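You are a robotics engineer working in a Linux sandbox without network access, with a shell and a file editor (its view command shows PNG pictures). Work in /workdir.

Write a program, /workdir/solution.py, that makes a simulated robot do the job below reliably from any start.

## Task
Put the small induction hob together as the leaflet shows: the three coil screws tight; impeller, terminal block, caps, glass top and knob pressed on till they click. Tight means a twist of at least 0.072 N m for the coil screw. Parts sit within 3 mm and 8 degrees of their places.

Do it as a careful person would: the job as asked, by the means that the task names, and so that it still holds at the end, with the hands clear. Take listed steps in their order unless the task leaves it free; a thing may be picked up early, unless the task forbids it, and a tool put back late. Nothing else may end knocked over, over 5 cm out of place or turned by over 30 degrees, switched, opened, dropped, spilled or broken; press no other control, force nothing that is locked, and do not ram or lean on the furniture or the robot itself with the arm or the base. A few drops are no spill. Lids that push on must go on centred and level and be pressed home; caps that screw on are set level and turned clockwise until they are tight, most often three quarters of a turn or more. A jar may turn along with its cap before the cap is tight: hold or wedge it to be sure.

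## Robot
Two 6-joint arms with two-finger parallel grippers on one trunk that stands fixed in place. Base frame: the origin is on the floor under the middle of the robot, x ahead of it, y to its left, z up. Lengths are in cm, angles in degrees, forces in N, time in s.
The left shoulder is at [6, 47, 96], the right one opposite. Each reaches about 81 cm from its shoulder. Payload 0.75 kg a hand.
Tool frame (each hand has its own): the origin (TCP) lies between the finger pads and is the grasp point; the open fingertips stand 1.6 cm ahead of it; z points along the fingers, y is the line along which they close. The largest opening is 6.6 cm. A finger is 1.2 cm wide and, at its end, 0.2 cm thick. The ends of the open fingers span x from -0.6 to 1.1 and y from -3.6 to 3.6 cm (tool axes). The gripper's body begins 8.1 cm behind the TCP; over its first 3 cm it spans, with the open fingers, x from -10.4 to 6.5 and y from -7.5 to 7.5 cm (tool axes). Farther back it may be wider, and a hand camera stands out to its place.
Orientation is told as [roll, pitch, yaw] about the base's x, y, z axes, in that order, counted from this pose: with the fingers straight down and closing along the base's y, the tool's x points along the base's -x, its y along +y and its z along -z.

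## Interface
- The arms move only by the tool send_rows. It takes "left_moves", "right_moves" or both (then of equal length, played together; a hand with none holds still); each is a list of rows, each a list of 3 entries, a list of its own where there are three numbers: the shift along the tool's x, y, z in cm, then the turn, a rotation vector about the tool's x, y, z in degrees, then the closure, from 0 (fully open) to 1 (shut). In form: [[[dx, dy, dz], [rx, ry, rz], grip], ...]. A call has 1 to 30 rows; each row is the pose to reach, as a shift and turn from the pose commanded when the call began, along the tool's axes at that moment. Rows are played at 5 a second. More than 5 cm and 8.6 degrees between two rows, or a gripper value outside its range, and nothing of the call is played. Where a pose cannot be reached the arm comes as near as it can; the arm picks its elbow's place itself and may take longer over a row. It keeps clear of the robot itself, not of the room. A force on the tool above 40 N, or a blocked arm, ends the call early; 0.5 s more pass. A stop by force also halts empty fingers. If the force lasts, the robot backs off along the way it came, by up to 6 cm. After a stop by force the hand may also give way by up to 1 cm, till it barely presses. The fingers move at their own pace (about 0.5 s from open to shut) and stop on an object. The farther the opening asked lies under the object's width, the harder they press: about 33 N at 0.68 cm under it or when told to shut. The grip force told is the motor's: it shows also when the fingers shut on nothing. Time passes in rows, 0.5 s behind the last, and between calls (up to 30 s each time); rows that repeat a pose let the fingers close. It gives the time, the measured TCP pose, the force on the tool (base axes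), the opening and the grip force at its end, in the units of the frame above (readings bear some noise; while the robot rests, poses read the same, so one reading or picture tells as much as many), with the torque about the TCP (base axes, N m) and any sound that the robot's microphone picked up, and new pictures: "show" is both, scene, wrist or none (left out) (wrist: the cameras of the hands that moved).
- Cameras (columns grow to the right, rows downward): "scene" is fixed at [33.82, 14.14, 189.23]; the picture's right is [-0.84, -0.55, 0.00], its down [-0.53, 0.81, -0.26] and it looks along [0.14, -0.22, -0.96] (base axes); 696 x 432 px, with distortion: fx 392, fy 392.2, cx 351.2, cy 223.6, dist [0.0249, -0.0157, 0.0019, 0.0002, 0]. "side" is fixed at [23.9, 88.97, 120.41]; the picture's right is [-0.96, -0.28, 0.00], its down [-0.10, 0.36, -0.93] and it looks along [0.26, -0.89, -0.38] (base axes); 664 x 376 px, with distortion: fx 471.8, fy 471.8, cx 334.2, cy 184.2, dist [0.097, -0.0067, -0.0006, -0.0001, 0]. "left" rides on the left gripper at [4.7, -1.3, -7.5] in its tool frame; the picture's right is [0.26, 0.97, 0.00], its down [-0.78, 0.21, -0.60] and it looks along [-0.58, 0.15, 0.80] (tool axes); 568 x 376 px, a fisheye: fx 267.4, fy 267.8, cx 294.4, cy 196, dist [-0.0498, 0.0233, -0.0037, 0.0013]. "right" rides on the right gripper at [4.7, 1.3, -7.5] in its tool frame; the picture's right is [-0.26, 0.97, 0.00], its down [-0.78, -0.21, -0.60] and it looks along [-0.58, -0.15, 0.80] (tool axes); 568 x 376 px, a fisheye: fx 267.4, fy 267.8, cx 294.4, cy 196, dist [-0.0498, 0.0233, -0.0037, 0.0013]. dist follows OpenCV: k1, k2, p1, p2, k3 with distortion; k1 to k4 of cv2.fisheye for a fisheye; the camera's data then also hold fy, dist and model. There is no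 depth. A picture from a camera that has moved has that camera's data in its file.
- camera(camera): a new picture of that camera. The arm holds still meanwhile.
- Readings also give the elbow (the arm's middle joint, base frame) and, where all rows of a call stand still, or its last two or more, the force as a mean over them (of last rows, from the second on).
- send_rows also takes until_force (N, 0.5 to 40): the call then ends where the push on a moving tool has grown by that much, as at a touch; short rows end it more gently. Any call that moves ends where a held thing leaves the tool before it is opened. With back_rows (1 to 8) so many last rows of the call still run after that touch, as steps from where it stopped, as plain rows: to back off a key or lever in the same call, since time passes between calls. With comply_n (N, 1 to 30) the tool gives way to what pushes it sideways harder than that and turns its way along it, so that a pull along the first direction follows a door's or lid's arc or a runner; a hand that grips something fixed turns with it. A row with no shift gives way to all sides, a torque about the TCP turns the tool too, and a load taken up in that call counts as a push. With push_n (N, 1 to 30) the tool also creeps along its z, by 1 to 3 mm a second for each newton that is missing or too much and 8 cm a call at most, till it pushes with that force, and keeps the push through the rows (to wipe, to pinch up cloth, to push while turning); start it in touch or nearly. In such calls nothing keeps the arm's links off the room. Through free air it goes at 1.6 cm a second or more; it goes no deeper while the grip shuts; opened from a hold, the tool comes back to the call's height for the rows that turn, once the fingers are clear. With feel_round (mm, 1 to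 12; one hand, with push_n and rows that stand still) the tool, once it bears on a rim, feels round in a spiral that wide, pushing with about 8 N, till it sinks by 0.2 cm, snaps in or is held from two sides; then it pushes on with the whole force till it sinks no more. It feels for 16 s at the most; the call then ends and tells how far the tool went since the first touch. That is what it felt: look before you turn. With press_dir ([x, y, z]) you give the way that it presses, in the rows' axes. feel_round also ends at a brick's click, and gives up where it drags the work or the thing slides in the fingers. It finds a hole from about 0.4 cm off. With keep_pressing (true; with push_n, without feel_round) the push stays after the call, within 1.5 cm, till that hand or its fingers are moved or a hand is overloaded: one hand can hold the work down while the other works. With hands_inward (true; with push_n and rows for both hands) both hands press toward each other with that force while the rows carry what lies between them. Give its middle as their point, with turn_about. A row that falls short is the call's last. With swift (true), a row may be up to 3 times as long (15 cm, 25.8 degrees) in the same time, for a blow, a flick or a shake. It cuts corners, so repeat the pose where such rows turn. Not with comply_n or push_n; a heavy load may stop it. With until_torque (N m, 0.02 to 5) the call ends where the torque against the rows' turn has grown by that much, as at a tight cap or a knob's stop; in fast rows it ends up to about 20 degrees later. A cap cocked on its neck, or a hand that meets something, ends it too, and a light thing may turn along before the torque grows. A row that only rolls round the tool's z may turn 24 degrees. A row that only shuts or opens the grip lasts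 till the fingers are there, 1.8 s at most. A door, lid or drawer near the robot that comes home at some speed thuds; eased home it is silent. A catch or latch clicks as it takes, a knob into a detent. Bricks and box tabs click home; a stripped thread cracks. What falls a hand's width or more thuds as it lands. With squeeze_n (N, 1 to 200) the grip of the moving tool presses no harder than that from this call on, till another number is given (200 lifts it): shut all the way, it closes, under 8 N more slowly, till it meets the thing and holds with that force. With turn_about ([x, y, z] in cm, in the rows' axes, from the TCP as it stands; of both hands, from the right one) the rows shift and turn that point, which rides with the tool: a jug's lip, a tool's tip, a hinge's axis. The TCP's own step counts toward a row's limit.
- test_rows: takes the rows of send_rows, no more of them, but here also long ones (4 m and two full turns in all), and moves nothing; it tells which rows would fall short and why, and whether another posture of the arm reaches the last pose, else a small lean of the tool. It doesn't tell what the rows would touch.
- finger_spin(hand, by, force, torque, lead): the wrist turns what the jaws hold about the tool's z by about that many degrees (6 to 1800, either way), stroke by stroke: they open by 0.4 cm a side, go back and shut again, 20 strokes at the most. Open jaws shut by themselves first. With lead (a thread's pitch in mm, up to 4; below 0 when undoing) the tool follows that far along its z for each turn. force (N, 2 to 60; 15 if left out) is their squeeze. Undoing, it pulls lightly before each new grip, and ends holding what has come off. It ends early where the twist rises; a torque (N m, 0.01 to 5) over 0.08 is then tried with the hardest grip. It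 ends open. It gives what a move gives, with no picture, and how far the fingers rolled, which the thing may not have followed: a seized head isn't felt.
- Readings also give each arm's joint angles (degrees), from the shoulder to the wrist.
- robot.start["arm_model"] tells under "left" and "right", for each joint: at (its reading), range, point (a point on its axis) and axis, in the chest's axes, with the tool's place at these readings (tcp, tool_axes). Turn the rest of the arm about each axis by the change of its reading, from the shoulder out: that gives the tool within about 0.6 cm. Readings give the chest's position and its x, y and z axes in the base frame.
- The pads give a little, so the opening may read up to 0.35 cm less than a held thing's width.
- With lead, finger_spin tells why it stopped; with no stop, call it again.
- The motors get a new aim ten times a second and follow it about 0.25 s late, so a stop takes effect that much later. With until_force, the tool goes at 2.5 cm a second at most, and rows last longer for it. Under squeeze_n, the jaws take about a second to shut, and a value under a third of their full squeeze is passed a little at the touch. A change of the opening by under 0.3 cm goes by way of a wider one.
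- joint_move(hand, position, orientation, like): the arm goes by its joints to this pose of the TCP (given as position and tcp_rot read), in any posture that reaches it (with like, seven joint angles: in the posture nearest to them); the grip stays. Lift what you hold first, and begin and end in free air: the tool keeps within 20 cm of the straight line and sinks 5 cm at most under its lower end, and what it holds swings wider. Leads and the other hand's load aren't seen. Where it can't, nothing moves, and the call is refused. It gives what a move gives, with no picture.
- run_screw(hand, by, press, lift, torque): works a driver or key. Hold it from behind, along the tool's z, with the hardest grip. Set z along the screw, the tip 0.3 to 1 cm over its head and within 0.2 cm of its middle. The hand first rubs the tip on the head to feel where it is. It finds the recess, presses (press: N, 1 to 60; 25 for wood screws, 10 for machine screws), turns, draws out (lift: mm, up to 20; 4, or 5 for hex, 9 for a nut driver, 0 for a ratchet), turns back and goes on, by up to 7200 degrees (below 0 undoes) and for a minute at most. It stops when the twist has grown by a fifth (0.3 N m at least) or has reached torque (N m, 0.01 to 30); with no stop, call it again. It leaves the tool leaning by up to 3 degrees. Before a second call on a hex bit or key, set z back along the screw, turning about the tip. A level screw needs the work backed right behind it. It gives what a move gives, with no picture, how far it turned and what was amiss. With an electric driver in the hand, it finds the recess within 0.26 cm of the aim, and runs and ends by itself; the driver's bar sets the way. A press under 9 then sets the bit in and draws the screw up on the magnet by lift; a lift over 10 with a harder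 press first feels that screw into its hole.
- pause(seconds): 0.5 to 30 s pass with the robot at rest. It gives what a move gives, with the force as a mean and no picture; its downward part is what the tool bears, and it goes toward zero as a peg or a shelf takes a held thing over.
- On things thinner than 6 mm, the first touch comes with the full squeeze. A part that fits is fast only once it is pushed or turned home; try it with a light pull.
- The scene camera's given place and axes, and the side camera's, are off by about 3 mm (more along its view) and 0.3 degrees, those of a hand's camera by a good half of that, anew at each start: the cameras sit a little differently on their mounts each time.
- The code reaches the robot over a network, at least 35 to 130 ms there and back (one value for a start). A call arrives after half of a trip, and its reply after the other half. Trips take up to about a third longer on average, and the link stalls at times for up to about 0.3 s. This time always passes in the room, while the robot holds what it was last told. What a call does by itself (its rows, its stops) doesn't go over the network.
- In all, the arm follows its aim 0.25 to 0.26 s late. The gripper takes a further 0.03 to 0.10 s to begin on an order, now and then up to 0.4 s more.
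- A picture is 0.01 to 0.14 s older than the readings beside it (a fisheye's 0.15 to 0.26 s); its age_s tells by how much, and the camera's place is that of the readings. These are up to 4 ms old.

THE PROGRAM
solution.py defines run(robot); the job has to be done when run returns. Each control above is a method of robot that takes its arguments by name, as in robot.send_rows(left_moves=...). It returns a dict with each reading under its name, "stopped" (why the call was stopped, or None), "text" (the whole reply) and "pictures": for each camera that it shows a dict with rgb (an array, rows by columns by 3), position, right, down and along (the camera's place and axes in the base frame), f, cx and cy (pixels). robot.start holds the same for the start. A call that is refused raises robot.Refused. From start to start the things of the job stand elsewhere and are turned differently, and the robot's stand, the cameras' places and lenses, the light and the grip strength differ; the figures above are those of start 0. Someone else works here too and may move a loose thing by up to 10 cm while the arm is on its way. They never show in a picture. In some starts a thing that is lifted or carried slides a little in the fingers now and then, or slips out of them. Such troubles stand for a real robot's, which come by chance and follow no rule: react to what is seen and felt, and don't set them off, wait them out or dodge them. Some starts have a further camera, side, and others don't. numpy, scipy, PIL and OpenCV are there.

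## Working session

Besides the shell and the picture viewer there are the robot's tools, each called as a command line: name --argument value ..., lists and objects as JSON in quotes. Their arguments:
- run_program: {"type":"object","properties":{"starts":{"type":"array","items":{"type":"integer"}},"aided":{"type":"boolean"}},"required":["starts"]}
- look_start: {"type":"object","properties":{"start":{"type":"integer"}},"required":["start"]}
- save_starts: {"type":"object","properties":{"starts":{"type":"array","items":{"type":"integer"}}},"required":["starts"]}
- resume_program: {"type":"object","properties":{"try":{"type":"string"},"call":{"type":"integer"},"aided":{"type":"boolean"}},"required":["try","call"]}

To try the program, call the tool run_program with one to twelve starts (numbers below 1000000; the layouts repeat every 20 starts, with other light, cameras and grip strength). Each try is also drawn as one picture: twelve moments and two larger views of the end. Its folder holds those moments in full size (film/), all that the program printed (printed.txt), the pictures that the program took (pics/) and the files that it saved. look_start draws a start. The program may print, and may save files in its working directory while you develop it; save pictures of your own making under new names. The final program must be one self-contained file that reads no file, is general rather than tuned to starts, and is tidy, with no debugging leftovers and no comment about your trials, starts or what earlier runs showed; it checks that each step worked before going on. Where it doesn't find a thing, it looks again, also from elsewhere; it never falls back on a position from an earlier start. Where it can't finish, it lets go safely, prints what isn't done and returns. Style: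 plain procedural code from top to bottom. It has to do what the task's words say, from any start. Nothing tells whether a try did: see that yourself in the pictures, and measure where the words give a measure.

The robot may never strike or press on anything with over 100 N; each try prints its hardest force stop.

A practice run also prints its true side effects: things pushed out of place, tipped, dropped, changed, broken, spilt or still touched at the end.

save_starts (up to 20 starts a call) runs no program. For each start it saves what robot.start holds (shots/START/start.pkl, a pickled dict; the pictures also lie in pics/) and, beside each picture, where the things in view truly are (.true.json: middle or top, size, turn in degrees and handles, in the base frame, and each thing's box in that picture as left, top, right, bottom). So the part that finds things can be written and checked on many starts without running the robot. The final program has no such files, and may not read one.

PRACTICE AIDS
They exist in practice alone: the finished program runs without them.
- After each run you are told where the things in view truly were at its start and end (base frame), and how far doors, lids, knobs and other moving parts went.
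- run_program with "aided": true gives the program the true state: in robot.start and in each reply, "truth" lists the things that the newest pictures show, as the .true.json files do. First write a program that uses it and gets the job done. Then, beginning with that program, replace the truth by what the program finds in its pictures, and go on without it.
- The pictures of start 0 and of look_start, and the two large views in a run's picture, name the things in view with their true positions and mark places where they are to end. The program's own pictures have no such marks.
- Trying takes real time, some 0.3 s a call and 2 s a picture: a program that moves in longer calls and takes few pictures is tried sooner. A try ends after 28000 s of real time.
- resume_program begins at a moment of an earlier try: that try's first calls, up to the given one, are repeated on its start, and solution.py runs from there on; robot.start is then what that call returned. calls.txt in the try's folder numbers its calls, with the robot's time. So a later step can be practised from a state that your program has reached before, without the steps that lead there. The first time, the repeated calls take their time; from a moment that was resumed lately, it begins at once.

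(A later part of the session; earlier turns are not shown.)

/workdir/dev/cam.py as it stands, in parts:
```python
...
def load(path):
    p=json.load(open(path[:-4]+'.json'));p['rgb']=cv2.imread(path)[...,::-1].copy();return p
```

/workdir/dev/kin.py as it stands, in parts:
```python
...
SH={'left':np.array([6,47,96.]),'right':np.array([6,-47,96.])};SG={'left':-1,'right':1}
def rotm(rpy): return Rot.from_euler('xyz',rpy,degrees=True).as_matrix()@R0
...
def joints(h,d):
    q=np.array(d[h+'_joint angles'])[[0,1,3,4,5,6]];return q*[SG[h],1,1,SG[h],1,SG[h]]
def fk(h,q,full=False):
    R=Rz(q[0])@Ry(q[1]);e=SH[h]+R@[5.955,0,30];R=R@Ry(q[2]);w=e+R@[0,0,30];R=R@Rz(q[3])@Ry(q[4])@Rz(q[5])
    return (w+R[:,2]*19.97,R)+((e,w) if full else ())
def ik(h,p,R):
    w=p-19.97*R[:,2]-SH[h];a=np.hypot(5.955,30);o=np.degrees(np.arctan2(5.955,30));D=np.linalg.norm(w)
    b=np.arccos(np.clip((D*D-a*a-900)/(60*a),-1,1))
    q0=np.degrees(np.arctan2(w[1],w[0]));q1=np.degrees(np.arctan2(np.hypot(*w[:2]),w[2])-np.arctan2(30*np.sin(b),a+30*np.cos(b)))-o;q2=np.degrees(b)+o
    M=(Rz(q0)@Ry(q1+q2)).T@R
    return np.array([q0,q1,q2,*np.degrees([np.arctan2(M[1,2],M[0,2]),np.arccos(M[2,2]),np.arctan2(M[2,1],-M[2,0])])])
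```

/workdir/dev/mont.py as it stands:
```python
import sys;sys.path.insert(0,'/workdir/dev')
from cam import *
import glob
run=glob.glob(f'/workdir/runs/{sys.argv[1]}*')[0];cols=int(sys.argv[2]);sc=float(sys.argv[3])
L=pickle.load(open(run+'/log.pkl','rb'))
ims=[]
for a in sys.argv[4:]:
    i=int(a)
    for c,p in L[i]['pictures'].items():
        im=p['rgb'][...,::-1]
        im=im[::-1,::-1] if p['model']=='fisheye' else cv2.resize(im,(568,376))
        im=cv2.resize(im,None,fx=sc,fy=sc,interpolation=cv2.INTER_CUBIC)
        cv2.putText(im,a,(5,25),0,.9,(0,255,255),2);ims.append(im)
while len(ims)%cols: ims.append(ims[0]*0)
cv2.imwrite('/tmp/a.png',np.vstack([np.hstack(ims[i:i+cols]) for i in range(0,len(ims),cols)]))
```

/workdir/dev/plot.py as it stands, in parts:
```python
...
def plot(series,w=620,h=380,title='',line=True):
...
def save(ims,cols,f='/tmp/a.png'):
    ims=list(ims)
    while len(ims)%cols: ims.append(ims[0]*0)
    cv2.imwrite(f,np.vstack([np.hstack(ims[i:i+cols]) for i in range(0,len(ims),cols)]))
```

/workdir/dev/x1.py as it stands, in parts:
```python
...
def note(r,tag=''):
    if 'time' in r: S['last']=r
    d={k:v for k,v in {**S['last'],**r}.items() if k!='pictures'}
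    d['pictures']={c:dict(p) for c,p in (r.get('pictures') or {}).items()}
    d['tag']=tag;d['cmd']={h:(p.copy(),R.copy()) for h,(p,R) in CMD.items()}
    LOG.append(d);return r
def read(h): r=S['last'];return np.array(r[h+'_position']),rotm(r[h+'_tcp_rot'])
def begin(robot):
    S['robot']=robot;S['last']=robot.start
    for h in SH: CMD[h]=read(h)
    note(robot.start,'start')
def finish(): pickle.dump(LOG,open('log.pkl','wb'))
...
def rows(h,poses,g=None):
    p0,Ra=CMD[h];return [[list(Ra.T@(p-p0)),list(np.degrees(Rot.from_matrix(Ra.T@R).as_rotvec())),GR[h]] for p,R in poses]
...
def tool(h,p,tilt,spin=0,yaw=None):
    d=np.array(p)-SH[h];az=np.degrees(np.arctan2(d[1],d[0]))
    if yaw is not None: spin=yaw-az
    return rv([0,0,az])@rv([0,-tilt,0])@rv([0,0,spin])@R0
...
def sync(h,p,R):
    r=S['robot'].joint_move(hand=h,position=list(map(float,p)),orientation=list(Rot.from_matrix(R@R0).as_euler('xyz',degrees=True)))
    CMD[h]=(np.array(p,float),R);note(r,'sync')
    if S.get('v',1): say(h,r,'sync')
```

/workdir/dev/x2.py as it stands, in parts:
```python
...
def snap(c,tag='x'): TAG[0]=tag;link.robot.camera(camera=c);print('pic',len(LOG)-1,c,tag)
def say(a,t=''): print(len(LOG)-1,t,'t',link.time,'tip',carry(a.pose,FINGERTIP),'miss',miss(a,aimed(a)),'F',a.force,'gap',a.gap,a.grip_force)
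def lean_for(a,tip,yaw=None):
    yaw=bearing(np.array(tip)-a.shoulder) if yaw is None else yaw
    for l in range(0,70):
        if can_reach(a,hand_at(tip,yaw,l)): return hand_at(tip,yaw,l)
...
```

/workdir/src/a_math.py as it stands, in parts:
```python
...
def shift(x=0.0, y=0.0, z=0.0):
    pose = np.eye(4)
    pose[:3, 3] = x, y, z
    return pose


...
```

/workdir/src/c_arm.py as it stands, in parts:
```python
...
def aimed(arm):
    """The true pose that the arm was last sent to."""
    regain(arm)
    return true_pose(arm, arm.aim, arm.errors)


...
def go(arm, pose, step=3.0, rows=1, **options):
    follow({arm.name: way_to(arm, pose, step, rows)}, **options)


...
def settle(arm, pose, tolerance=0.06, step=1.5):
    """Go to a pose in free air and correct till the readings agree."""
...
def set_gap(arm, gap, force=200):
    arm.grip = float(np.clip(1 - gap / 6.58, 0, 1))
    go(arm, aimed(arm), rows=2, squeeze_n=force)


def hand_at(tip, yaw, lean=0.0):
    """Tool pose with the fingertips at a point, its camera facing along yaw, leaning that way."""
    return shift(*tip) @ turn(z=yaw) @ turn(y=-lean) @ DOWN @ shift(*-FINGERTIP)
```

View /tmp/a.png

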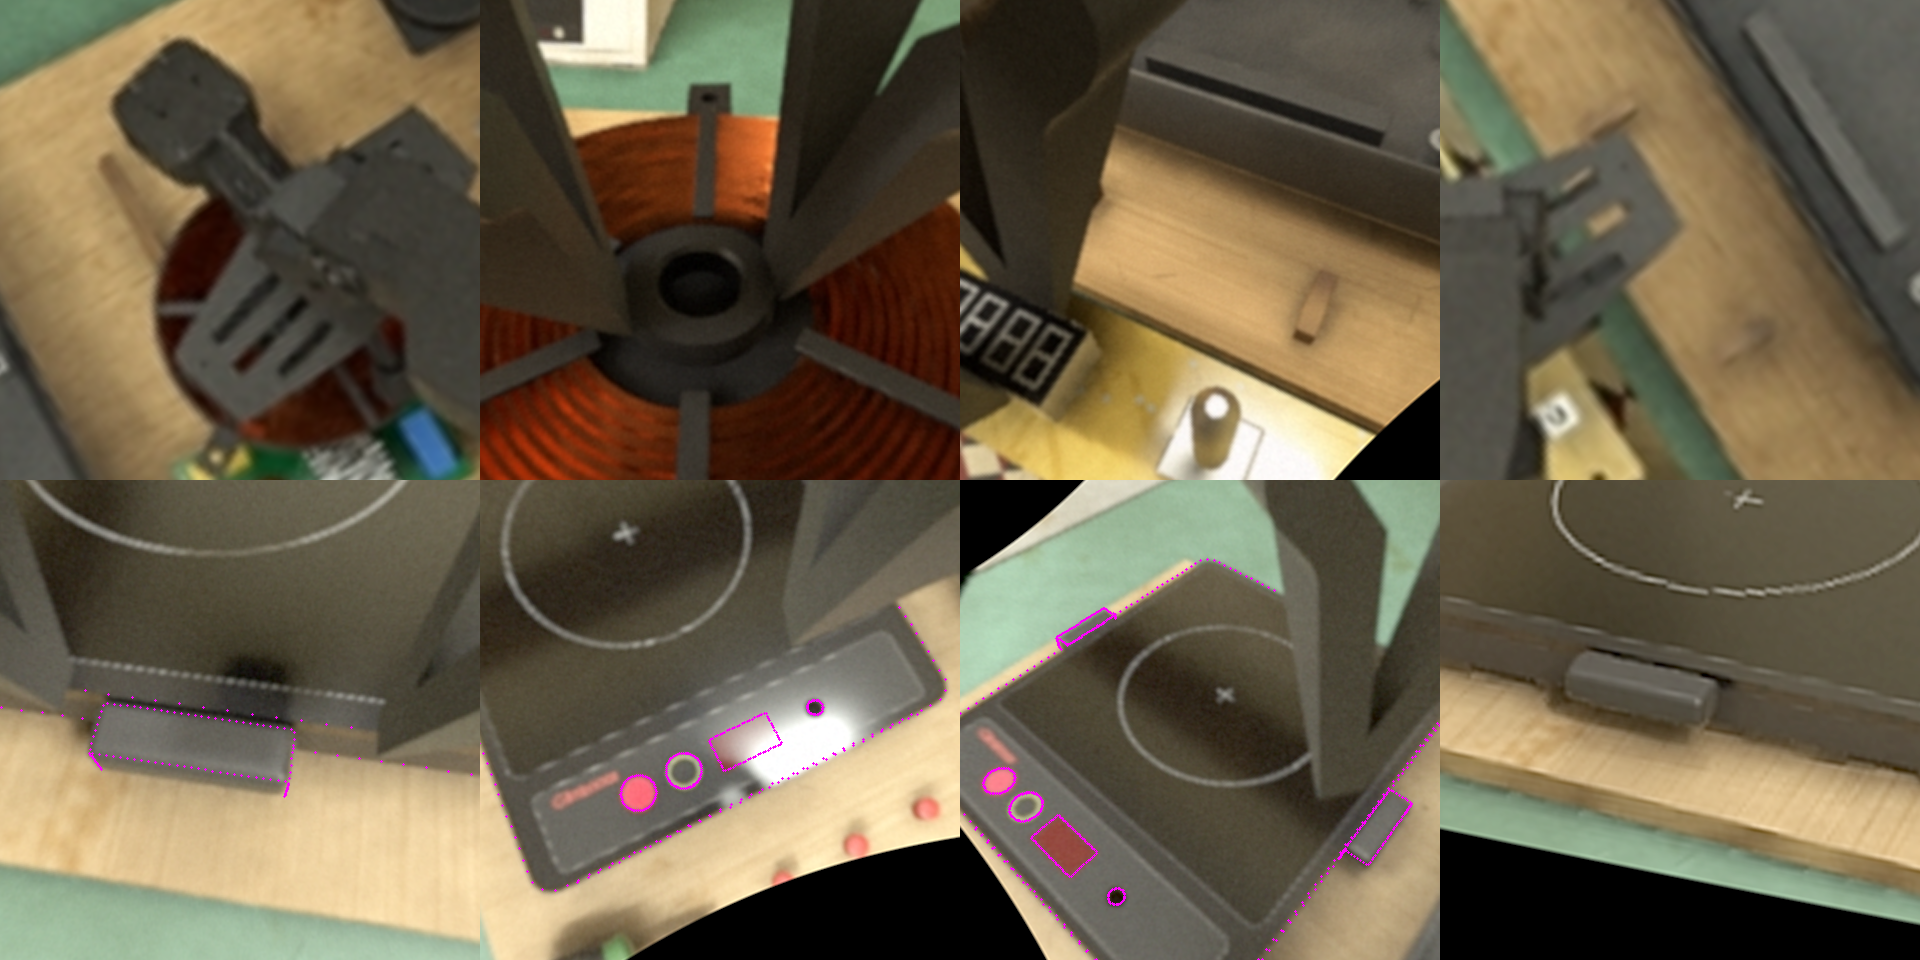

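```bash
cd /workdir && cat > dev/e8.py <<'E'
def explore(L,R):
    go(R,hand_at((42,-25,88),30));go(L,lean_for(L,(42,20,92)))
    P=hand_at((59.7,41.1,76),-90);go(L,shift(z=10)@P);settle(L,shift(z=3)@P,.1);go(L,P,1);say(L);set_gap(L,0);say(L,'handle')
    for z in (.5,1,2,3,4,3,2,1,0): go(L,shift(z=z)@P,rows=3);go(L,aimed(L),rows=3);say(L,z);z==4 and (snap('left','lift'),snap('side'))
    for y in (1,2,4,2,0): go(L,shift(y=y)@P,rows=3);go(L,aimed(L),rows=3);say(L,y)
    set_gap(L,6.6);go(L,shift(z=10)@P);go(L,aimed(L),rows=3);say(L,'free up');go(L,shift(z=8)@P);go(L,aimed(L),rows=3);say(L,'free down')
    P=shift(z=-7)@lean_for(R,(57,-13.3,85.3),0);go(R,shift(z=7)@P);set_gap(R,2.5);settle(R,shift(z=2.5)@P,.1);go(R,P,1);set_gap(R,0);say(R,'base')
    for z in (.5,1,2,3,4,3,2,1,0): go(R,shift(z=z)@P,rows=3);go(R,aimed(R),rows=3);say(R,z);z==4 and (snap('right','lift'),snap('side'))
    for y in (.5,1,2,1,0): go(R,shift(y=-y)@P,rows=3);go(R,aimed(R),rows=3);say(R,y)
    set_gap(R,3);go(R,shift(z=6)@P);go(R,aimed(R),rows=3);say(R,'free up')
E
cat src/a_math.py src/c_arm.py dev/x2.py dev/e8.py > solution.py
```

```text
(no output)
```

run_program --starts '[17]' --aided true

```text
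start 17: the program crashed; ended at 97 s after 88 calls; force stops 0; side effects: none; picture: runs/011_start17/film.png
truly, at the start (base frame, cm): cooling fan frame middle [69.8, -41.5, 76.0], turned -90.0 degrees; green power module middle [49.8, -23.5, 77.1], turned -90.0 degrees; key and display strip middle [39.8, -1.5, 78.1], turned -90.0 degrees; touch key spring middle [52.8, -34.5, 76.0], turned -90.0 degrees; touch key spring middle [52.8, -39.0, 76.0], turned -90.0 degrees; air baffle middle [46.8, -41.5, 76.3], turned -90.0 degrees; induction coil middle [65.4, -25.5, 76.8], turned -90.0 degrees; sensor holder middle [52.8, -43.5, 75.9], turned -90.0 degrees; heat sensor middle [40.8, -32.5, 76.0], turned -90.0 degrees; fan impeller middle [60.3, -41.5, 75.9], turned -90.0 degrees; red retaining cap middle [39.8, 15.0, 75.8], turned -90.0 degrees; red retaining cap middle [39.8, 19.4, 75.8], turned -90.0 degrees; red retaining cap middle [39.8, 23.8, 75.8], turned -90.0 degrees; red retaining cap middle [39.8, 28.2, 75.8], turned -90.0 degrees; mains terminal block middle [46.8, -34.0, 76.0], turned -90.0 degrees; coil screw middle [40.8, -17.5, 75.8], turned -90.0 degrees
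truly, at the end (base frame, cm): cooling fan frame middle [69.8, -41.5, 76.0], turned -90.0 degrees; green power module middle [49.8, -23.5, 77.1], turned -90.0 degrees; key and display strip middle [39.8, -1.5, 78.1], turned -90.0 degrees; touch key spring middle [52.8, -34.5, 76.0], turned -90.0 degrees; touch key spring middle [52.8, -39.0, 76.0], turned -90.0 degrees; air baffle middle [46.8, -41.5, 76.3], turned -90.0 degrees; induction coil middle [65.4, -25.5, 76.8], turned -90.0 degrees; sensor holder middle [52.8, -43.5, 75.9], turned -90.0 degrees; heat sensor middle [40.8, -32.5, 76.0], turned -90.0 degrees; fan impeller middle [60.3, -41.5, 75.9], turned -90.0 degrees; red retaining cap middle [39.8, 15.0, 75.8], turned -90.0 degrees; red retaining cap middle [39.8, 19.4, 75.8], turned -90.0 degrees; red retaining cap middle [39.8, 23.8, 75.8], turned -90.0 degrees; red retaining cap middle [39.8, 28.2, 75.8], turned -90.0 degrees; mains terminal block middle [46.8, -34.0, 76.0], turned -90.0 degrees; glass hob top middle [59.1, 28.2, 76.5], turned -90.0 degrees
0.3 22.0
62 2 t 70.6 tip [ 56.81 -13.31  79.81] miss [-0.19 -0.01 -0.49] F [ 1.66  1.82 -7.56] gap 0.33 22.1
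64 3 t 72.9 tip [ 56.75 -13.23  80.73] miss [-0.25  0.07 -0.57] F [ 5.05  4.57 -7.13] gap 0.37 21.9
66 4 t 75.2 tip [ 56.69 -13.2   81.73] miss [-0.31  0.1  -0.57] F [ 1.73  2.14 -7.82] gap 0.43 22.2
pic 67 right lift
pic 68 side x
70 3 t 77.6 tip [ 56.68 -13.54  80.43] miss [-0.32 -0.24 -0.87] F [-3.25 -2.37 -1.41] gap 0.36 22.0
72 2 t 79.9 tip [ 56.84 -13.72  79.54] miss [-0.16 -0.42 -0.76] F [ 1.3   0.92 -0.46] gap 0.32 21.9
74 1 t 82.3 tip [ 56.92 -13.82  78.7 ] miss [-0.08 -0.52 -0.6 ] F [-1.04 -0.91 -0.55] gap 0.28 22.2
76 0 t 84.6 tip [ 56.95 -13.9   77.98] miss [-0.05 -0.6  -0.32] F [-2.91 -2.82  6.71] gap 0.28 22.0
78 0.5 t 86.9 tip [ 56.93 -13.89  78.01] miss [-0.07 -0.09 -0.29] F [12.8   9.35 -4.77] gap 0.28 21.9
80 1 t 89.2 tip [ 56.7  -14.02  78.02] miss [-0.3   0.28 -0.28] F [12.81 10.22 -5.51] gap 0.28 22.4
82 2 t 91.6 tip [ 56.39 -14.66  78.  ] miss [-0.61  0.64 -0.3 ] F [11.64 10.2  -4.97] gap 0.28 21.6
84 1 t 93.9 tip [ 56.99 -14.51  78.01] miss [-0.01 -0.21 -0.29] F [-11.74  -9.16  -0.13] gap 0.28 21.9
86 0 t 96.2 tip [ 57.33 -13.98  78.02] miss [ 0.33 -0.68 -0.28] F [-11.33 -10.28   0.15] gap 0.28 21.7
Traceback (most recent call last):
  File "solution.py", line 274, in run
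    try: explore(arms['left'],arms['right'])
         ~~~~~~~^^^^^^^^^^^^^^^^^^^^^^^^^^^^
  File "solution.py", line 285, in explore
    set_gap(R,3);go(R,shift(z=6)@P);go(R,aimed(R),rows=3);say(R,'free up')
                 ~~^^^^^^^^^^^^^^^^
  File "solution.py", line 216, in go
    follow({arm.name: way_to(arm, pose, step, rows)}, **options)
    ~~~~~~^^^^^^^^^^^^^^^^^^^^^^^^^^^^^^^^^^^^^^^^^^^^^^^^^^^^^^
  File "solution.py", line 193, in follow
    reply = link.robot.send_rows(**moves, **options)
  File "solution.py", line 263, in <lambda>
    def __getattr__(s,n): return lambda **kw:s.note(n,kw,getattr(s.r,n)(**kw))
                                                         ~~~~~~~~~~~~~~^^^^^^
Refused: row 1 steps farther than a row can; nothing moved
```

```bash
cd /workdir && head -26 runs/011_start17/printed.txt; python dev/mont.py 011 4 .85 $(grep '^pic' runs/011_start17/printed.txt | cut -d' ' -f2)
```

```text
11  t 14.3 tip [59.51 41.19 75.69] miss [-0.19  0.09 -0.31] F [-1.7  1.2  1.9] gap 6.6 0.0
12 handle t 15.5 tip [59.55 41.2  75.65] miss [-0.15  0.1  -0.35] F [ 2.5 -0.5  6.8] gap 4.98 21.7
14 0.5 t 17.8 tip [59.63 41.14 76.1 ] miss [-0.07  0.04 -0.4 ] F [ 5.48 -0.27 -7.45] gap 4.98 21.9
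16 1 t 20.1 tip [59.63 41.12 76.52] miss [-0.07  0.02 -0.48] F [ 4.35 -0.56 -7.5 ] gap 4.98 22.3
18 2 t 22.4 tip [59.58 41.01 77.54] miss [-0.12 -0.09 -0.46] F [ 3.26 -0.69 -7.5 ] gap 4.98 21.6
20 3 t 24.8 tip [59.55 40.92 78.44] miss [-0.15 -0.18 -0.56] F [ 3.09 -0.83 -7.39] gap 4.98 22.4
22 4 t 27.1 tip [59.51 40.74 79.53] miss [-0.19 -0.36 -0.47] F [ 1.59 -1.33 -7.23] gap 4.98 22.0
pic 23 left lift
pic 24 side x
26 3 t 29.5 tip [59.44 40.93 78.63] miss [-0.26 -0.17 -0.37] F [ 0.68 -0.23 -0.26] gap 4.98 22.0
28 2 t 31.8 tip [59.45 41.09 77.59] miss [-0.25 -0.01 -0.41] F [-0.53  0.   -0.08] gap 4.98 22.1
30 1 t 34.1 tip [59.49 41.24 76.49] miss [-0.21  0.14 -0.52] F [ 1.69  0.02 -0.19] gap 4.98 21.7
32 0 t 36.4 tip [59.5  41.3  75.72] miss [-0.2   0.2  -0.28] F [-0.35  0.06  4.77] gap 4.98 21.8
34 1 t 38.7 tip [59.5  41.39 75.76] miss [-0.2  -0.71 -0.24] F [ 7.13 -2.85 -6.2 ] gap 4.98 22.0
36 2 t 41.1 tip [59.47 42.31 75.75] miss [-0.23 -0.79 -0.25] F [ 8.83 -2.85 -5.92] gap 4.98 21.9
38 4 t 43.4 tip [59.59 44.22 75.76] miss [-0.11 -0.88 -0.24] F [ 6.16 -2.18 -5.48] gap 4.98 21.9
40 2 t 45.7 tip [59.66 44.18 75.74] miss [-0.04  1.08 -0.26] F [-10.49   3.6    0.85] gap 4.98 21.7
42 0 t 48.0 tip [59.78 41.92 75.73] miss [ 0.08  0.82 -0.27] F [-9.9   2.92 -0.62] gap 4.98 21.9
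45 free up t 51.7 tip [59.76 41.15 86.31] miss [0.05 0.05 0.31] F [ 1.62 -0.27 -3.48] gap 6.58 0.1
47 free down t 53.6 tip [59.69 41.07 83.84] miss [-0.01 -0.03 -0.16] F [-0.73  0.22  2.18] gap 6.58 0.1
56 base t 63.6 tip [ 56.69 -13.51  77.93] miss [-0.31 -0.21 -0.37] F [-6.44 -4.42  2.08] gap 0.28 22.0
58 0.5 t 65.9 tip [ 56.92 -13.33  78.86] miss [-0.08 -0.03  0.06] F [-0.84 -0.43 -6.29] gap 0.29 22.4
60 1 t 68.2 tip [ 56.86 -13.33  79.  ] miss [-0.14 -0.03 -0.3 ] F [ 3.35  3.23 -7.55] gap 0.3 22.0
62 2 t 70.6 tip [ 56.81 -13.31  79.81] miss [-0.19 -0.01 -0.49] F [ 1.66  1.82 -7.56] gap 0.33 22.1
64 3 t 72.9 tip [ 56.75 -13.23  80.73] miss [-0.25  0.07 -0.57] F [ 5.05  4.57 -7.13] gap 0.37 21.9
66 4 t 75.2 tip [ 56.69 -13.2   81.73] miss [-0.31  0.1  -0.57] F [ 1.73  2.14 -7.82] gap 0.43 22.2
```

View /tmp/a.png

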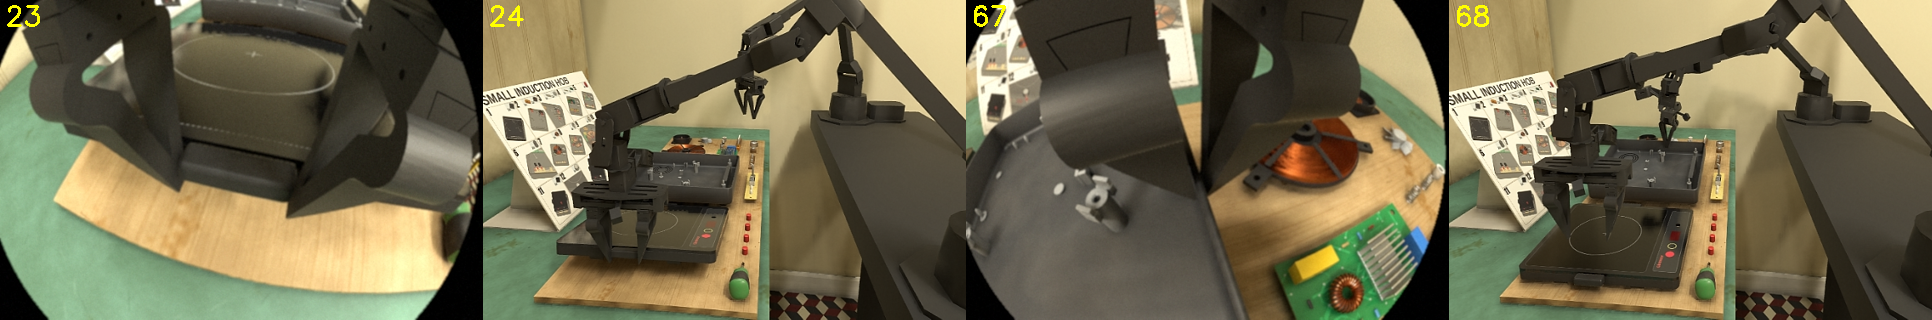

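```bash
cd /workdir
python - <<'E'
import sys;sys.path.insert(0,'dev')
from kin import *
import pickle
np.set_printoptions(suppress=True,linewidth=160,precision=2,formatter={'float':lambda v:f'{v:5.2f}'})
L=pickle.load(open('runs/010_start17/log.pkl','rb'));h='right';q0=0
for i in list(range(5,21))+list(range(38,55))+list(range(78,96)):
    d=L[i];q=ik(h,np.array(d[h+'_position']),rotm(d[h+'_tcp_rot']));a=d['aim'][h]
    print(i,q-a,fk(h,q)[0]-fk(h,a)[0],joints(h,d)-q,d[h+'_ft_force'])
E
```

```text
5 [ 0.01  0.14 -0.28 -0.12  0.11 -0.17] [ 0.10  0.02  0.02] [ 0.03 -0.01 -0.02 -0.08 -0.05  0.03] [-5.8, -3.6, 0.3]
6 [ 0.05  0.15 -0.28 -0.16 -0.23 -0.41] [ 0.19  0.09  0.01] [-0.01 -0.02 -0.03 -0.04  0.08 -0.03] [-6.1, -2.8, 0.3]
7 [ 0.07 -0.18  0.63 -0.24 -0.26 -0.15] [-0.21 -0.13 -0.12] [-0.03 -0.03  0.01 -0.06  0.01 -0.09] [1.6, 0.9, 2.0]
8 [-0.17  0.23 -0.32  0.29  0.07 -0.08] [ 0.13  0.00 -0.05] [ 0.01  0.06 -0.04 -0.09 -0.01  0.04] [-6.8, -3.2, 0.6]
9 [ 0.14 -0.11 -0.22 -0.02  0.21  0.38] [ 0.03  0.14  0.19] [ 0.00  0.09 -0.04 -0.08  0.04 -0.02] [7.3, 2.9, -3.3]
10 [ 0.12 -0.15  0.41 -0.13 -0.33  0.04] [-0.11  0.01 -0.05] [ 0.02  0.04 -0.07 -0.07  0.09  0.02] [1.2, 0.4, 1.7]
11 [-0.05  0.39 -0.52 -0.02  0.45 -0.30] [ 0.08 -0.02 -0.10] [-0.01 -0.00  0.06 -0.08  0.01  0.06] [-6.3, -3.4, 0.4]
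12 [-0.03 -0.05 -0.13  0.09  0.02  0.27] [ 0.08  0.04  0.10] [ 0.07  0.03 -0.03 -0.09  0.03  0.09] [7.0, 3.8, -2.5]
13 [ 0.08 -0.20  0.13 -0.13  0.01  0.18] [-0.03  0.01  0.12] [-0.03 -0.01 -0.09  0.03  0.05 -0.02] [2.3, 0.2, 0.9]
14 [ 0.05 -0.37  0.46 -0.29 -0.12  0.11] [-0.10 -0.10  0.12] [-0.01  0.04 -0.05 -0.01  0.03  0.05] [1.1, 0.5, 2.2]
15 [-0.00  0.03  0.19  0.14  0.01 -0.27] [-0.14 -0.03 -0.11] [ 0.04  0.04  0.01 -0.04  0.00  0.03] [-4.0, -2.2, 1.6]
16 [-0.05  0.01  0.18 -0.07 -0.09  0.30] [-0.05 -0.10 -0.09] [-0.01  0.05  0.02 -0.03  0.10 -0.04] [-1.7, -1.8, -1.2]
17 [ 0.02  0.02 -0.13 -0.07 -0.01  0.16] [ 0.07  0.04  0.04] [-0.08  0.05 -0.07  0.07  0.02 -0.10] [-1.2, -1.4, -2.3]
18 [ 0.03 -0.34  0.10  0.04 -0.14  0.01] [ 0.06  0.08  0.25] [ 0.01  0.01  0.10 -0.04 -0.04  0.05] [7.1, 2.7, -2.5]
19 [-0.00 -0.08  0.18  0.09 -0.18 -0.14] [-0.04  0.01 -0.01] [ 0.04 -0.05  0.02  0.01 -0.01  0.00] [-5.6, -1.7, 1.4]
20 [-0.05 -0.08  0.19  0.15 -0.32 -0.22] [ 0.01  0.01 -0.01] [-0.01  0.05 -0.09 -0.05  0.13 -0.02] [-3.1, -1.9, 2.5]
38 [-0.14  0.21 -0.23  0.05 -0.33  0.25] [ 0.19 -0.07 -0.07] [-0.02 -0.01  0.03  0.05  0.01 -0.10] [5.5, 1.9, 1.5]
39 [-0.18  0.30 -0.26  0.12  0.51  0.16] [-0.08 -0.19 -0.21] [ 0.02 -0.00 -0.02 -0.03  0.05 -0.02] [0.2, 0.2, 1.5]
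40 [ 0.01  0.29  0.22 -0.06  0.14  0.02] [-0.20 -0.08 -0.45] [ 0.03  0.00  0.01 -0.04  0.03  0.01] [2.8, 1.0, -4.1]
41 [ 0.07 -0.09 -0.77 -0.03  0.00  0.08] [ 0.31  0.19  0.54] [-0.03 -0.02  0.09  0.03 -0.04 -0.04] [-0.1, -0.5, -2.9]
42 [ 0.07  0.60 -0.83 -0.05  0.17  0.08] [ 0.11  0.11 -0.19] [-0.03 -0.01  0.06  0.05 -0.11 -0.04] [-1.4, -0.7, 2.6]
43 [ 0.06  0.28 -0.01 -0.06 -0.13  0.08] [-0.04  0.04 -0.30] [-0.02 -0.09  0.13 -0.05 -0.01 -0.04] [10.5, 4.8, -3.6]
44 [ 0.07 -0.45  0.53 -0.14 -0.24  0.02] [-0.03  0.02  0.19] [-0.03  0.04 -0.00  0.04  0.10  0.02] [14.6, 5.1, -1.9]
45 [ 0.03 -0.41  0.22 -0.15  0.12  0.07] [-0.02 -0.02  0.30] [ 0.01  0.10 -0.10  0.05  0.14 -0.14] [-12.9, -4.9, 0.3]
46 [ 0.03  0.22 -0.56 -0.15  0.28  0.07] [ 0.09  0.02  0.06] [ 0.01 -0.13  0.19  0.04 -0.02 -0.13] [-11.3, -4.5, 0.8]
47 [ 0.00 -0.48  0.72  0.04 -0.30  0.05] [-0.08 -0.01  0.12] [-0.06  0.04 -0.14  0.06  0.13 -0.12] [3.4, 1.0, 4.8]
48 [-0.04 -0.06 -0.15  0.05  0.25 -0.00] [ 0.01 -0.02  0.13] [-0.02  0.02 -0.16 -0.05  0.18 -0.06] [-12.6, -3.6, 3.3]
49 [-0.03 -0.13  0.04 -0.02 -0.18 -0.15] [ 0.09 -0.00  0.12] [-0.03  0.09 -0.25 -0.08  0.21 -0.02] [-4.1, -1.3, 7.3]
50 [ 0.02 -0.03 -0.18 -0.13  0.05 -0.07] [ 0.08  0.01  0.13] [ 0.02  0.09 -0.24  0.03  0.19 -0.00] [-9.2, -4.1, 5.0]
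51 [-0.02 -0.12  0.03 -0.04 -0.17 -0.04] [ 0.09 -0.00  0.12] [-0.04 -0.02 -0.05  0.04  0.00 -0.03] [-5.8, -2.6, 6.9]
52 [-0.07  0.03 -0.28  0.17  0.10 -0.08] [ 0.09  0.01  0.12] [ 0.01  0.03 -0.13 -0.07  0.13  0.01] [-11.5, -3.5, 6.5]
53 [-0.00  0.02 -0.27 -0.06  0.09  0.07] [ 0.09  0.01  0.12] [-0.06  0.04 -0.15 -0.04  0.14 -0.04] [9.0, 3.7, 5.3]
54 [ 0.00 -0.14  0.04 -0.06 -0.06  0.08] [ 0.05 -0.00  0.13] [ 0.04  0.10 -0.26 -0.04  0.29  0.05] [3.6, 0.1, 0.4]
78 [ 0.29 -0.01  0.45 -0.11 -0.26 -0.11] [-0.26  0.06 -0.22] [ 0.00 -0.01 -0.07 -0.09  0.09  0.02] [-5.7, -8.7, -0.3]
79 [ 0.19  0.39 -0.52 -0.08 -0.27 -0.12] [ 0.01  0.30 -0.12] [-0.00  0.04 -0.02 -0.12  0.06  0.03] [0.9, 1.5, 1.6]
80 [-0.10  0.00 -0.30 -0.09  0.40 -0.03] [ 0.11 -0.07  0.15] [-0.01 -0.08  0.06 -0.01 -0.01 -0.06] [5.2, 8.8, -3.5]
81 [-0.15 -0.21  0.07  0.06  0.22 -0.11] [ 0.07 -0.12  0.17] [ 0.04  0.03 -0.00 -0.06  0.07  0.02] [7.7, 10.8, -2.3]
82 [-0.12  0.05 -0.05 -0.06 -0.26 -0.04] [ 0.17 -0.00 -0.02] [ 0.01  0.08 -0.19 -0.04  0.15 -0.05] [-6.3, -8.4, 0.4]
83 [-0.14  0.13  0.37  0.09 -0.13 -0.09] [-0.02 -0.20 -0.31] [ 0.03 -0.00  0.10 -0.09  0.02 -0.00] [7.2, 10.6, -2.7]
84 [ 0.01 -0.36  0.04 -0.06  0.07  0.08] [ 0.04  0.04  0.34] [-0.02 -0.01 -0.08 -0.04  0.02 -0.07] [-0.7, -0.2, -3.2]
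85 [ 0.03 -0.16  0.04  0.00 -0.21  0.10] [ 0.03  0.10  0.14] [-0.04  0.09 -0.08 -0.00  0.11  0.01] [-4.9, -7.4, 0.4]
86 [ 0.03 -0.05 -0.09  0.00 -0.20  0.09] [ 0.05  0.12  0.09] [-0.04 -0.03  0.05 -0.00 -0.01 -0.08] [-0.5, -0.9, 2.0]
87 [ 0.01  0.05  0.68  0.02 -0.28  0.08] [-0.17 -0.19 -0.39] [-0.03 -0.03 -0.12 -0.02  0.18 -0.07] [2.0, 2.0, 1.5]
88 [ 0.03  0.02  0.38  0.01 -0.10 -0.01] [-0.12 -0.11 -0.21] [-0.04  0.00 -0.11 -0.01  0.09  0.02] [0.1, 0.0, -2.8]
89 [-0.06  0.07 -1.02  0.04  0.89 -0.04] [ 0.14  0.11  0.44] [ 0.05 -0.05  0.08 -0.04  0.00 -0.05] [-2.0, -1.1, -2.6]
90 [-0.05 -0.13  0.01  0.02  0.07 -0.04] [ 0.05 -0.02  0.13] [ 0.04  0.04 -0.06 -0.02  0.15 -0.05] [1.7, 1.1, 1.9]
91 [-0.06  0.34 -0.06  0.00  0.17 -0.03] [-0.03 -0.14 -0.30] [ 0.04 -0.03  0.01 -0.00  0.05 -0.06] [-4.4, -6.3, 1.0]
92 [ 0.12  0.20 -0.31 -0.06  0.64  0.15] [-0.15 -0.04 -0.04] [ 0.07  0.01  0.06 -0.04 -0.02 -0.05] [3.7, 4.8, -2.9]
93 [ 0.14 -0.14 -0.33 -0.15  0.30  0.20] [-0.00  0.14  0.31] [ 0.05 -0.05  0.09 -0.05  0.02 -0.09] [4.1, 6.1, -3.1]
94 [-0.04 -0.04  0.17  0.06 -0.41 -0.23] [ 0.06  0.04 -0.04] [ 0.03  0.05 -0.02 -0.06  0.03  0.04] [-1.7, -1.8, 1.5]
95 [-0.02  0.13  0.28  0.10 -0.40 -0.22] [-0.03 -0.03 -0.26] [ 0.01  0.08 -0.13 -0.10  0.12  0.03] [-1.0, -2.4, 3.1]
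```

```bash
cd /workdir && cat > dev/e9.py <<'E'
def run(robot):
    begin(robot);rng=np.random.default_rng(0)
    try:
        S['v']=0;P={'right':[64,-40,84],'left':[46,30,84]}
        for h in P: p=np.add(P[h],[-6,0,10]);sync(h,p,tool(h,p,0));go(h,P[h],tool(h,P[h],0))
        B={h:CMD[h] for h in P};band=np.array([.2,1.1,.7,.25,.25,.3])
        def pat(n,h,p,R):
            q=ik(h,p,R);up=lambda z:(p+[0,0,z],R)
            if n=='A': return [up(z) for z in(3,3,2,1,.4,0)]
            if n=='A2': return [up(z) for z in(3,3,0)]
            if n=='A3': return [up(z) for z in(1,0)]
            if n=='B': return [fk(h,q+band*a) for a in(2.5,-2.2,1.9,-1.7,1.5,-1.3,1.1,-.9,.6,0)]
            if n=='B2': return [fk(h,q+band*a) for a in(2,2,-1.7,-1.7,1.4,1.4,-1.2,-1.2,1,1,0)]
            if n=='C': return [fk(h,q-np.array([.8,3,2.4,1.2,1.2,1.2])*a) for a in(1,1,.5,.2,0)]
            if n=='C2': return [fk(h,q-np.array([.8,3,-2.4,1.2,1.2,1.2])*a) for a in(1,1,0,0)]
        for n in('A','A2','A3','B','B2','C','C2'):
            E={h:[] for h in P}
            for k in range(12):
                d=rng.uniform(-.15,.15,3);ps={h:pat(n,h,B[h][0]+d,B[h][1]) for h in P}
                r=robot.send_rows(**{h+'_moves':rows(h,ps[h]) for h in P})
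                for h in P: CMD[h]=ps[h][-1]
                note(r,n)
                for h in P: E[h].append(np.r_[read(h)[0]-CMD[h][0],ik(h,*read(h))-ik(h,*CMD[h])])
            for h in P: print(n,h[0],np.mean(E[h],0)[:3].round(2),np.std(E[h][1:],0).round(3))
    finally: finish()
E
cat dev/x1.py dev/e9.py > solution.py
```

```text
(no output)
```

run_program --starts '[17]' --aided true

```text
start 17: the program crashed; ended at 53 s after 41 calls; force stops 0; side effects: none; picture: runs/012_start17/film.png
truly, at the start (base frame, cm): cooling fan frame middle [69.8, -41.5, 76.0], turned -90.0 degrees; green power module middle [49.8, -23.5, 77.1], turned -90.0 degrees; key and display strip middle [39.8, -1.5, 78.1], turned -90.0 degrees; touch key spring middle [52.8, -34.5, 76.0], turned -90.0 degrees; touch key spring middle [52.8, -39.0, 76.0], turned -90.0 degrees; air baffle middle [46.8, -41.5, 76.3], turned -90.0 degrees; induction coil middle [65.4, -25.5, 76.8], turned -90.0 degrees; sensor holder middle [52.8, -43.5, 75.9], turned -90.0 degrees; heat sensor middle [40.8, -32.5, 76.0], turned -90.0 degrees; fan impeller middle [60.3, -41.5, 75.9], turned -90.0 degrees; red retaining cap middle [39.8, 15.0, 75.8], turned -90.0 degrees; red retaining cap middle [39.8, 19.4, 75.8], turned -90.0 degrees; red retaining cap middle [39.8, 23.8, 75.8], turned -90.0 degrees; red retaining cap middle [39.8, 28.2, 75.8], turned -90.0 degrees; mains terminal block middle [46.8, -34.0, 76.0], turned -90.0 degrees; coil screw middle [40.8, -17.5, 75.8], turned -90.0 degrees
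truly, at the end (base frame, cm): cooling fan frame middle [69.8, -41.5, 76.0], turned -90.0 degrees; green power module middle [49.8, -23.5, 77.1], turned -90.0 degrees; key and display strip middle [39.8, -1.5, 78.1], turned -90.0 degrees; touch key spring middle [52.8, -34.5, 76.0], turned -90.0 degrees; touch key spring middle [52.8, -39.0, 76.0], turned -90.0 degrees; air baffle middle [46.8, -41.5, 76.3], turned -90.0 degrees; induction coil middle [65.4, -25.5, 76.8], turned -90.0 degrees; sensor holder middle [52.8, -43.5, 75.9], turned -90.0 degrees; heat sensor middle [40.8, -32.5, 76.0], turned -90.0 degrees; fan impeller middle [60.3, -41.5, 75.9], turned -90.0 degrees; red retaining cap middle [39.8, 15.0, 75.8], turned -90.0 degrees; red retaining cap middle [39.8, 19.4, 75.8], turned -90.0 degrees; red retaining cap middle [39.8, 23.8, 75.8], turned -90.0 degrees; red retaining cap middle [39.8, 28.2, 75.8], turned -90.0 degrees; mains terminal block middle [46.8, -34.0, 76.0], turned -90.0 degrees; coil screw middle [40.8, -17.5, 75.8], turned -90.0 degrees
A r [-0.28 -0.02 -0.83] [0.127 0.043 0.344 0.041 0.196 0.449 0.001 0.248 0.063]
A l [-0.17 -0.02 -0.19] [0.051 0.058 0.046 0.07  0.116 0.152 0.    0.07  0.084]
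A2 r [-0.3  -0.1  -1.12] [0.217 0.083 0.547 0.064 0.246 0.784 0.001 0.363 0.062]
A2 l [-0.16  0.08 -0.07] [0.086 0.047 0.1   0.044 0.165 0.263 0.    0.199 0.072]
A3 r [-0.42 -0.06 -1.1 ] [0.084 0.08  0.296 0.08  0.367 0.378 0.    0.179 0.08 ]
A3 l [-0.38  0.15 -0.39] [0.112 0.091 0.144 0.083 0.257 0.239 0.002 0.094 0.097]
Traceback (most recent call last):
  File "solution.py", line 92, in run
    r=robot.send_rows(**{h+'_moves':rows(h,ps[h]) for h in P})
Refused: row 2 steps farther than a row can; nothing moved
```

```bash
cd /workdir && cat > /tmp/c.py <<'E'
import sys;sys.path.insert(0,'dev')
from kin import *;from plot import *
import pickle,glob
L=pickle.load(open(glob.glob(f'runs/{sys.argv[1]}*/log.pkl')[0],'rb'))[5:];ims=[]
for h in SH:
    C=np.array([ik(h,*d['cmd'][h]) for d in L]);Q=np.array([joints(h,d) for d in L]);E=np.array([d[h+'_position']-d['cmd'][h][0] for d in L])
    ims+=[plot(list(E.T),title=h+' xyz',w=900,h=330),plot(list((Q-C).T[[0,1,2,4]]),w=900,h=330)]
save(ims,2)
print(np.diff([d['time'] for d in L]).round(1))
E
python /tmp/c.py 012
```

```text
[1.7 1.8 1.8 1.8 1.7 1.8 1.8 1.7 1.8 1.7 1.8 1.1 1.2 1.1 1.2 1.2 1.1 1.2
 1.1 1.2 1.1 1.2 1.1 1.  1.  0.9 1.  0.9 1.  0.9 1.  0.9 1.  0.9 1. ]
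```

View /tmp/a.png

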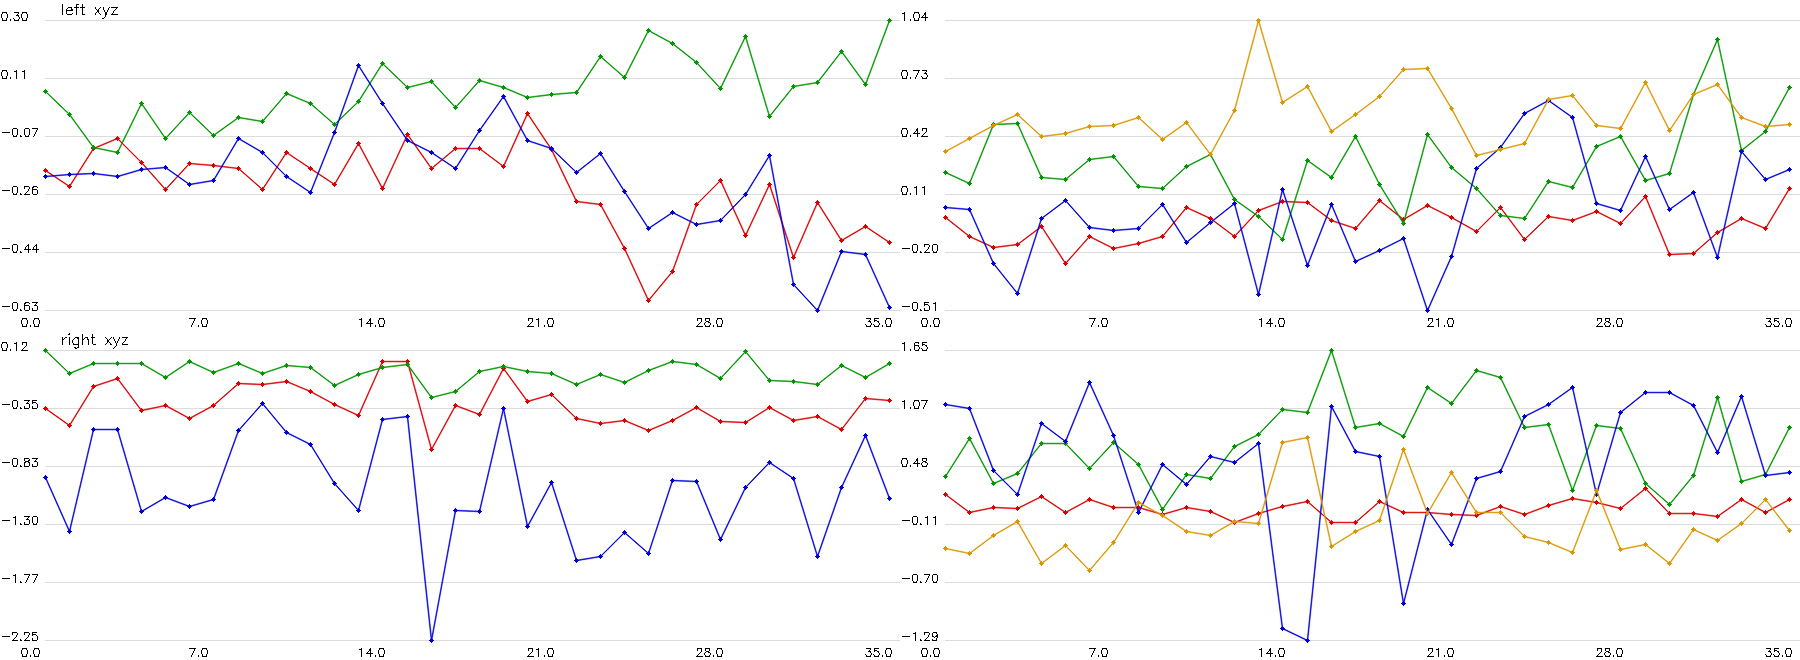

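```bash
cd /workdir && cat > dev/e9.py <<'E'
def run(robot):
    begin(robot);rng=np.random.default_rng(0)
    try:
        S['v']=0;P={'right':[63.5,-37,83],'left':[52,30,83.5]}
        for h in P: p=np.add(P[h],[-6,0,10]);sync(h,p,tool(h,p,0));go(h,P[h],tool(h,P[h],0))
        B={h:ik(h,*CMD[h]) for h in P};e=np.eye(6)
        W=np.array([.6,0,0,1,1,0])
        pats={'wristback':(W,[-1.6,-1.6,0]),'wristslow':(W,[-1.6,-1.6,-.8,-.3,0]),'wristdither':(W,[1.2,-1,.8,-.7,.6,-.5,.4,-.3,0]),
          'sh':(e[1],[-3,-3,-1,-.5,0]),'shdither':(e[1],[1.8,-1.7,1.6,-1.5,1.4,-1.3,1.2,-1.1,1,-.8,0]),'elb':(e[2],[-3,-3,-1.4,-.7,0]),
          'all':(np.array([.3,1,1,.5,.5,.5]),[-3,-3,-1.4,-.7,0]),'alldither':(np.array([.3,1,.8,.45,.45,.5]),[1.8,-1.7,1.6,-1.5,1.4,-1.3,1.2,-1.1,1,-.8,.6,0])}
        for n,(u,A) in pats.items():
            E={h:[] for h in P}
            for k in range(12):
                d=rng.uniform(-.2,.2,6)*(u!=0);ps={h:[fk(h,B[h]+d+u*a) for a in A] for h in P}
                r=robot.send_rows(**{h+'_moves':rows(h,ps[h]) for h in P})
                for h in P: CMD[h]=ps[h][-1]
                note(r,n)
                for h in P: E[h].append(np.r_[read(h)[0]-CMD[h][0],ik(h,*read(h))-ik(h,*CMD[h])])
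            for h in P: print(n,h[0],np.mean(E[h],0)[3:].round(2),np.std(E[h][1:],0).round(2))
    finally: finish()
E
cat dev/x1.py dev/e9.py > solution.py
```

```text
(no output)
```

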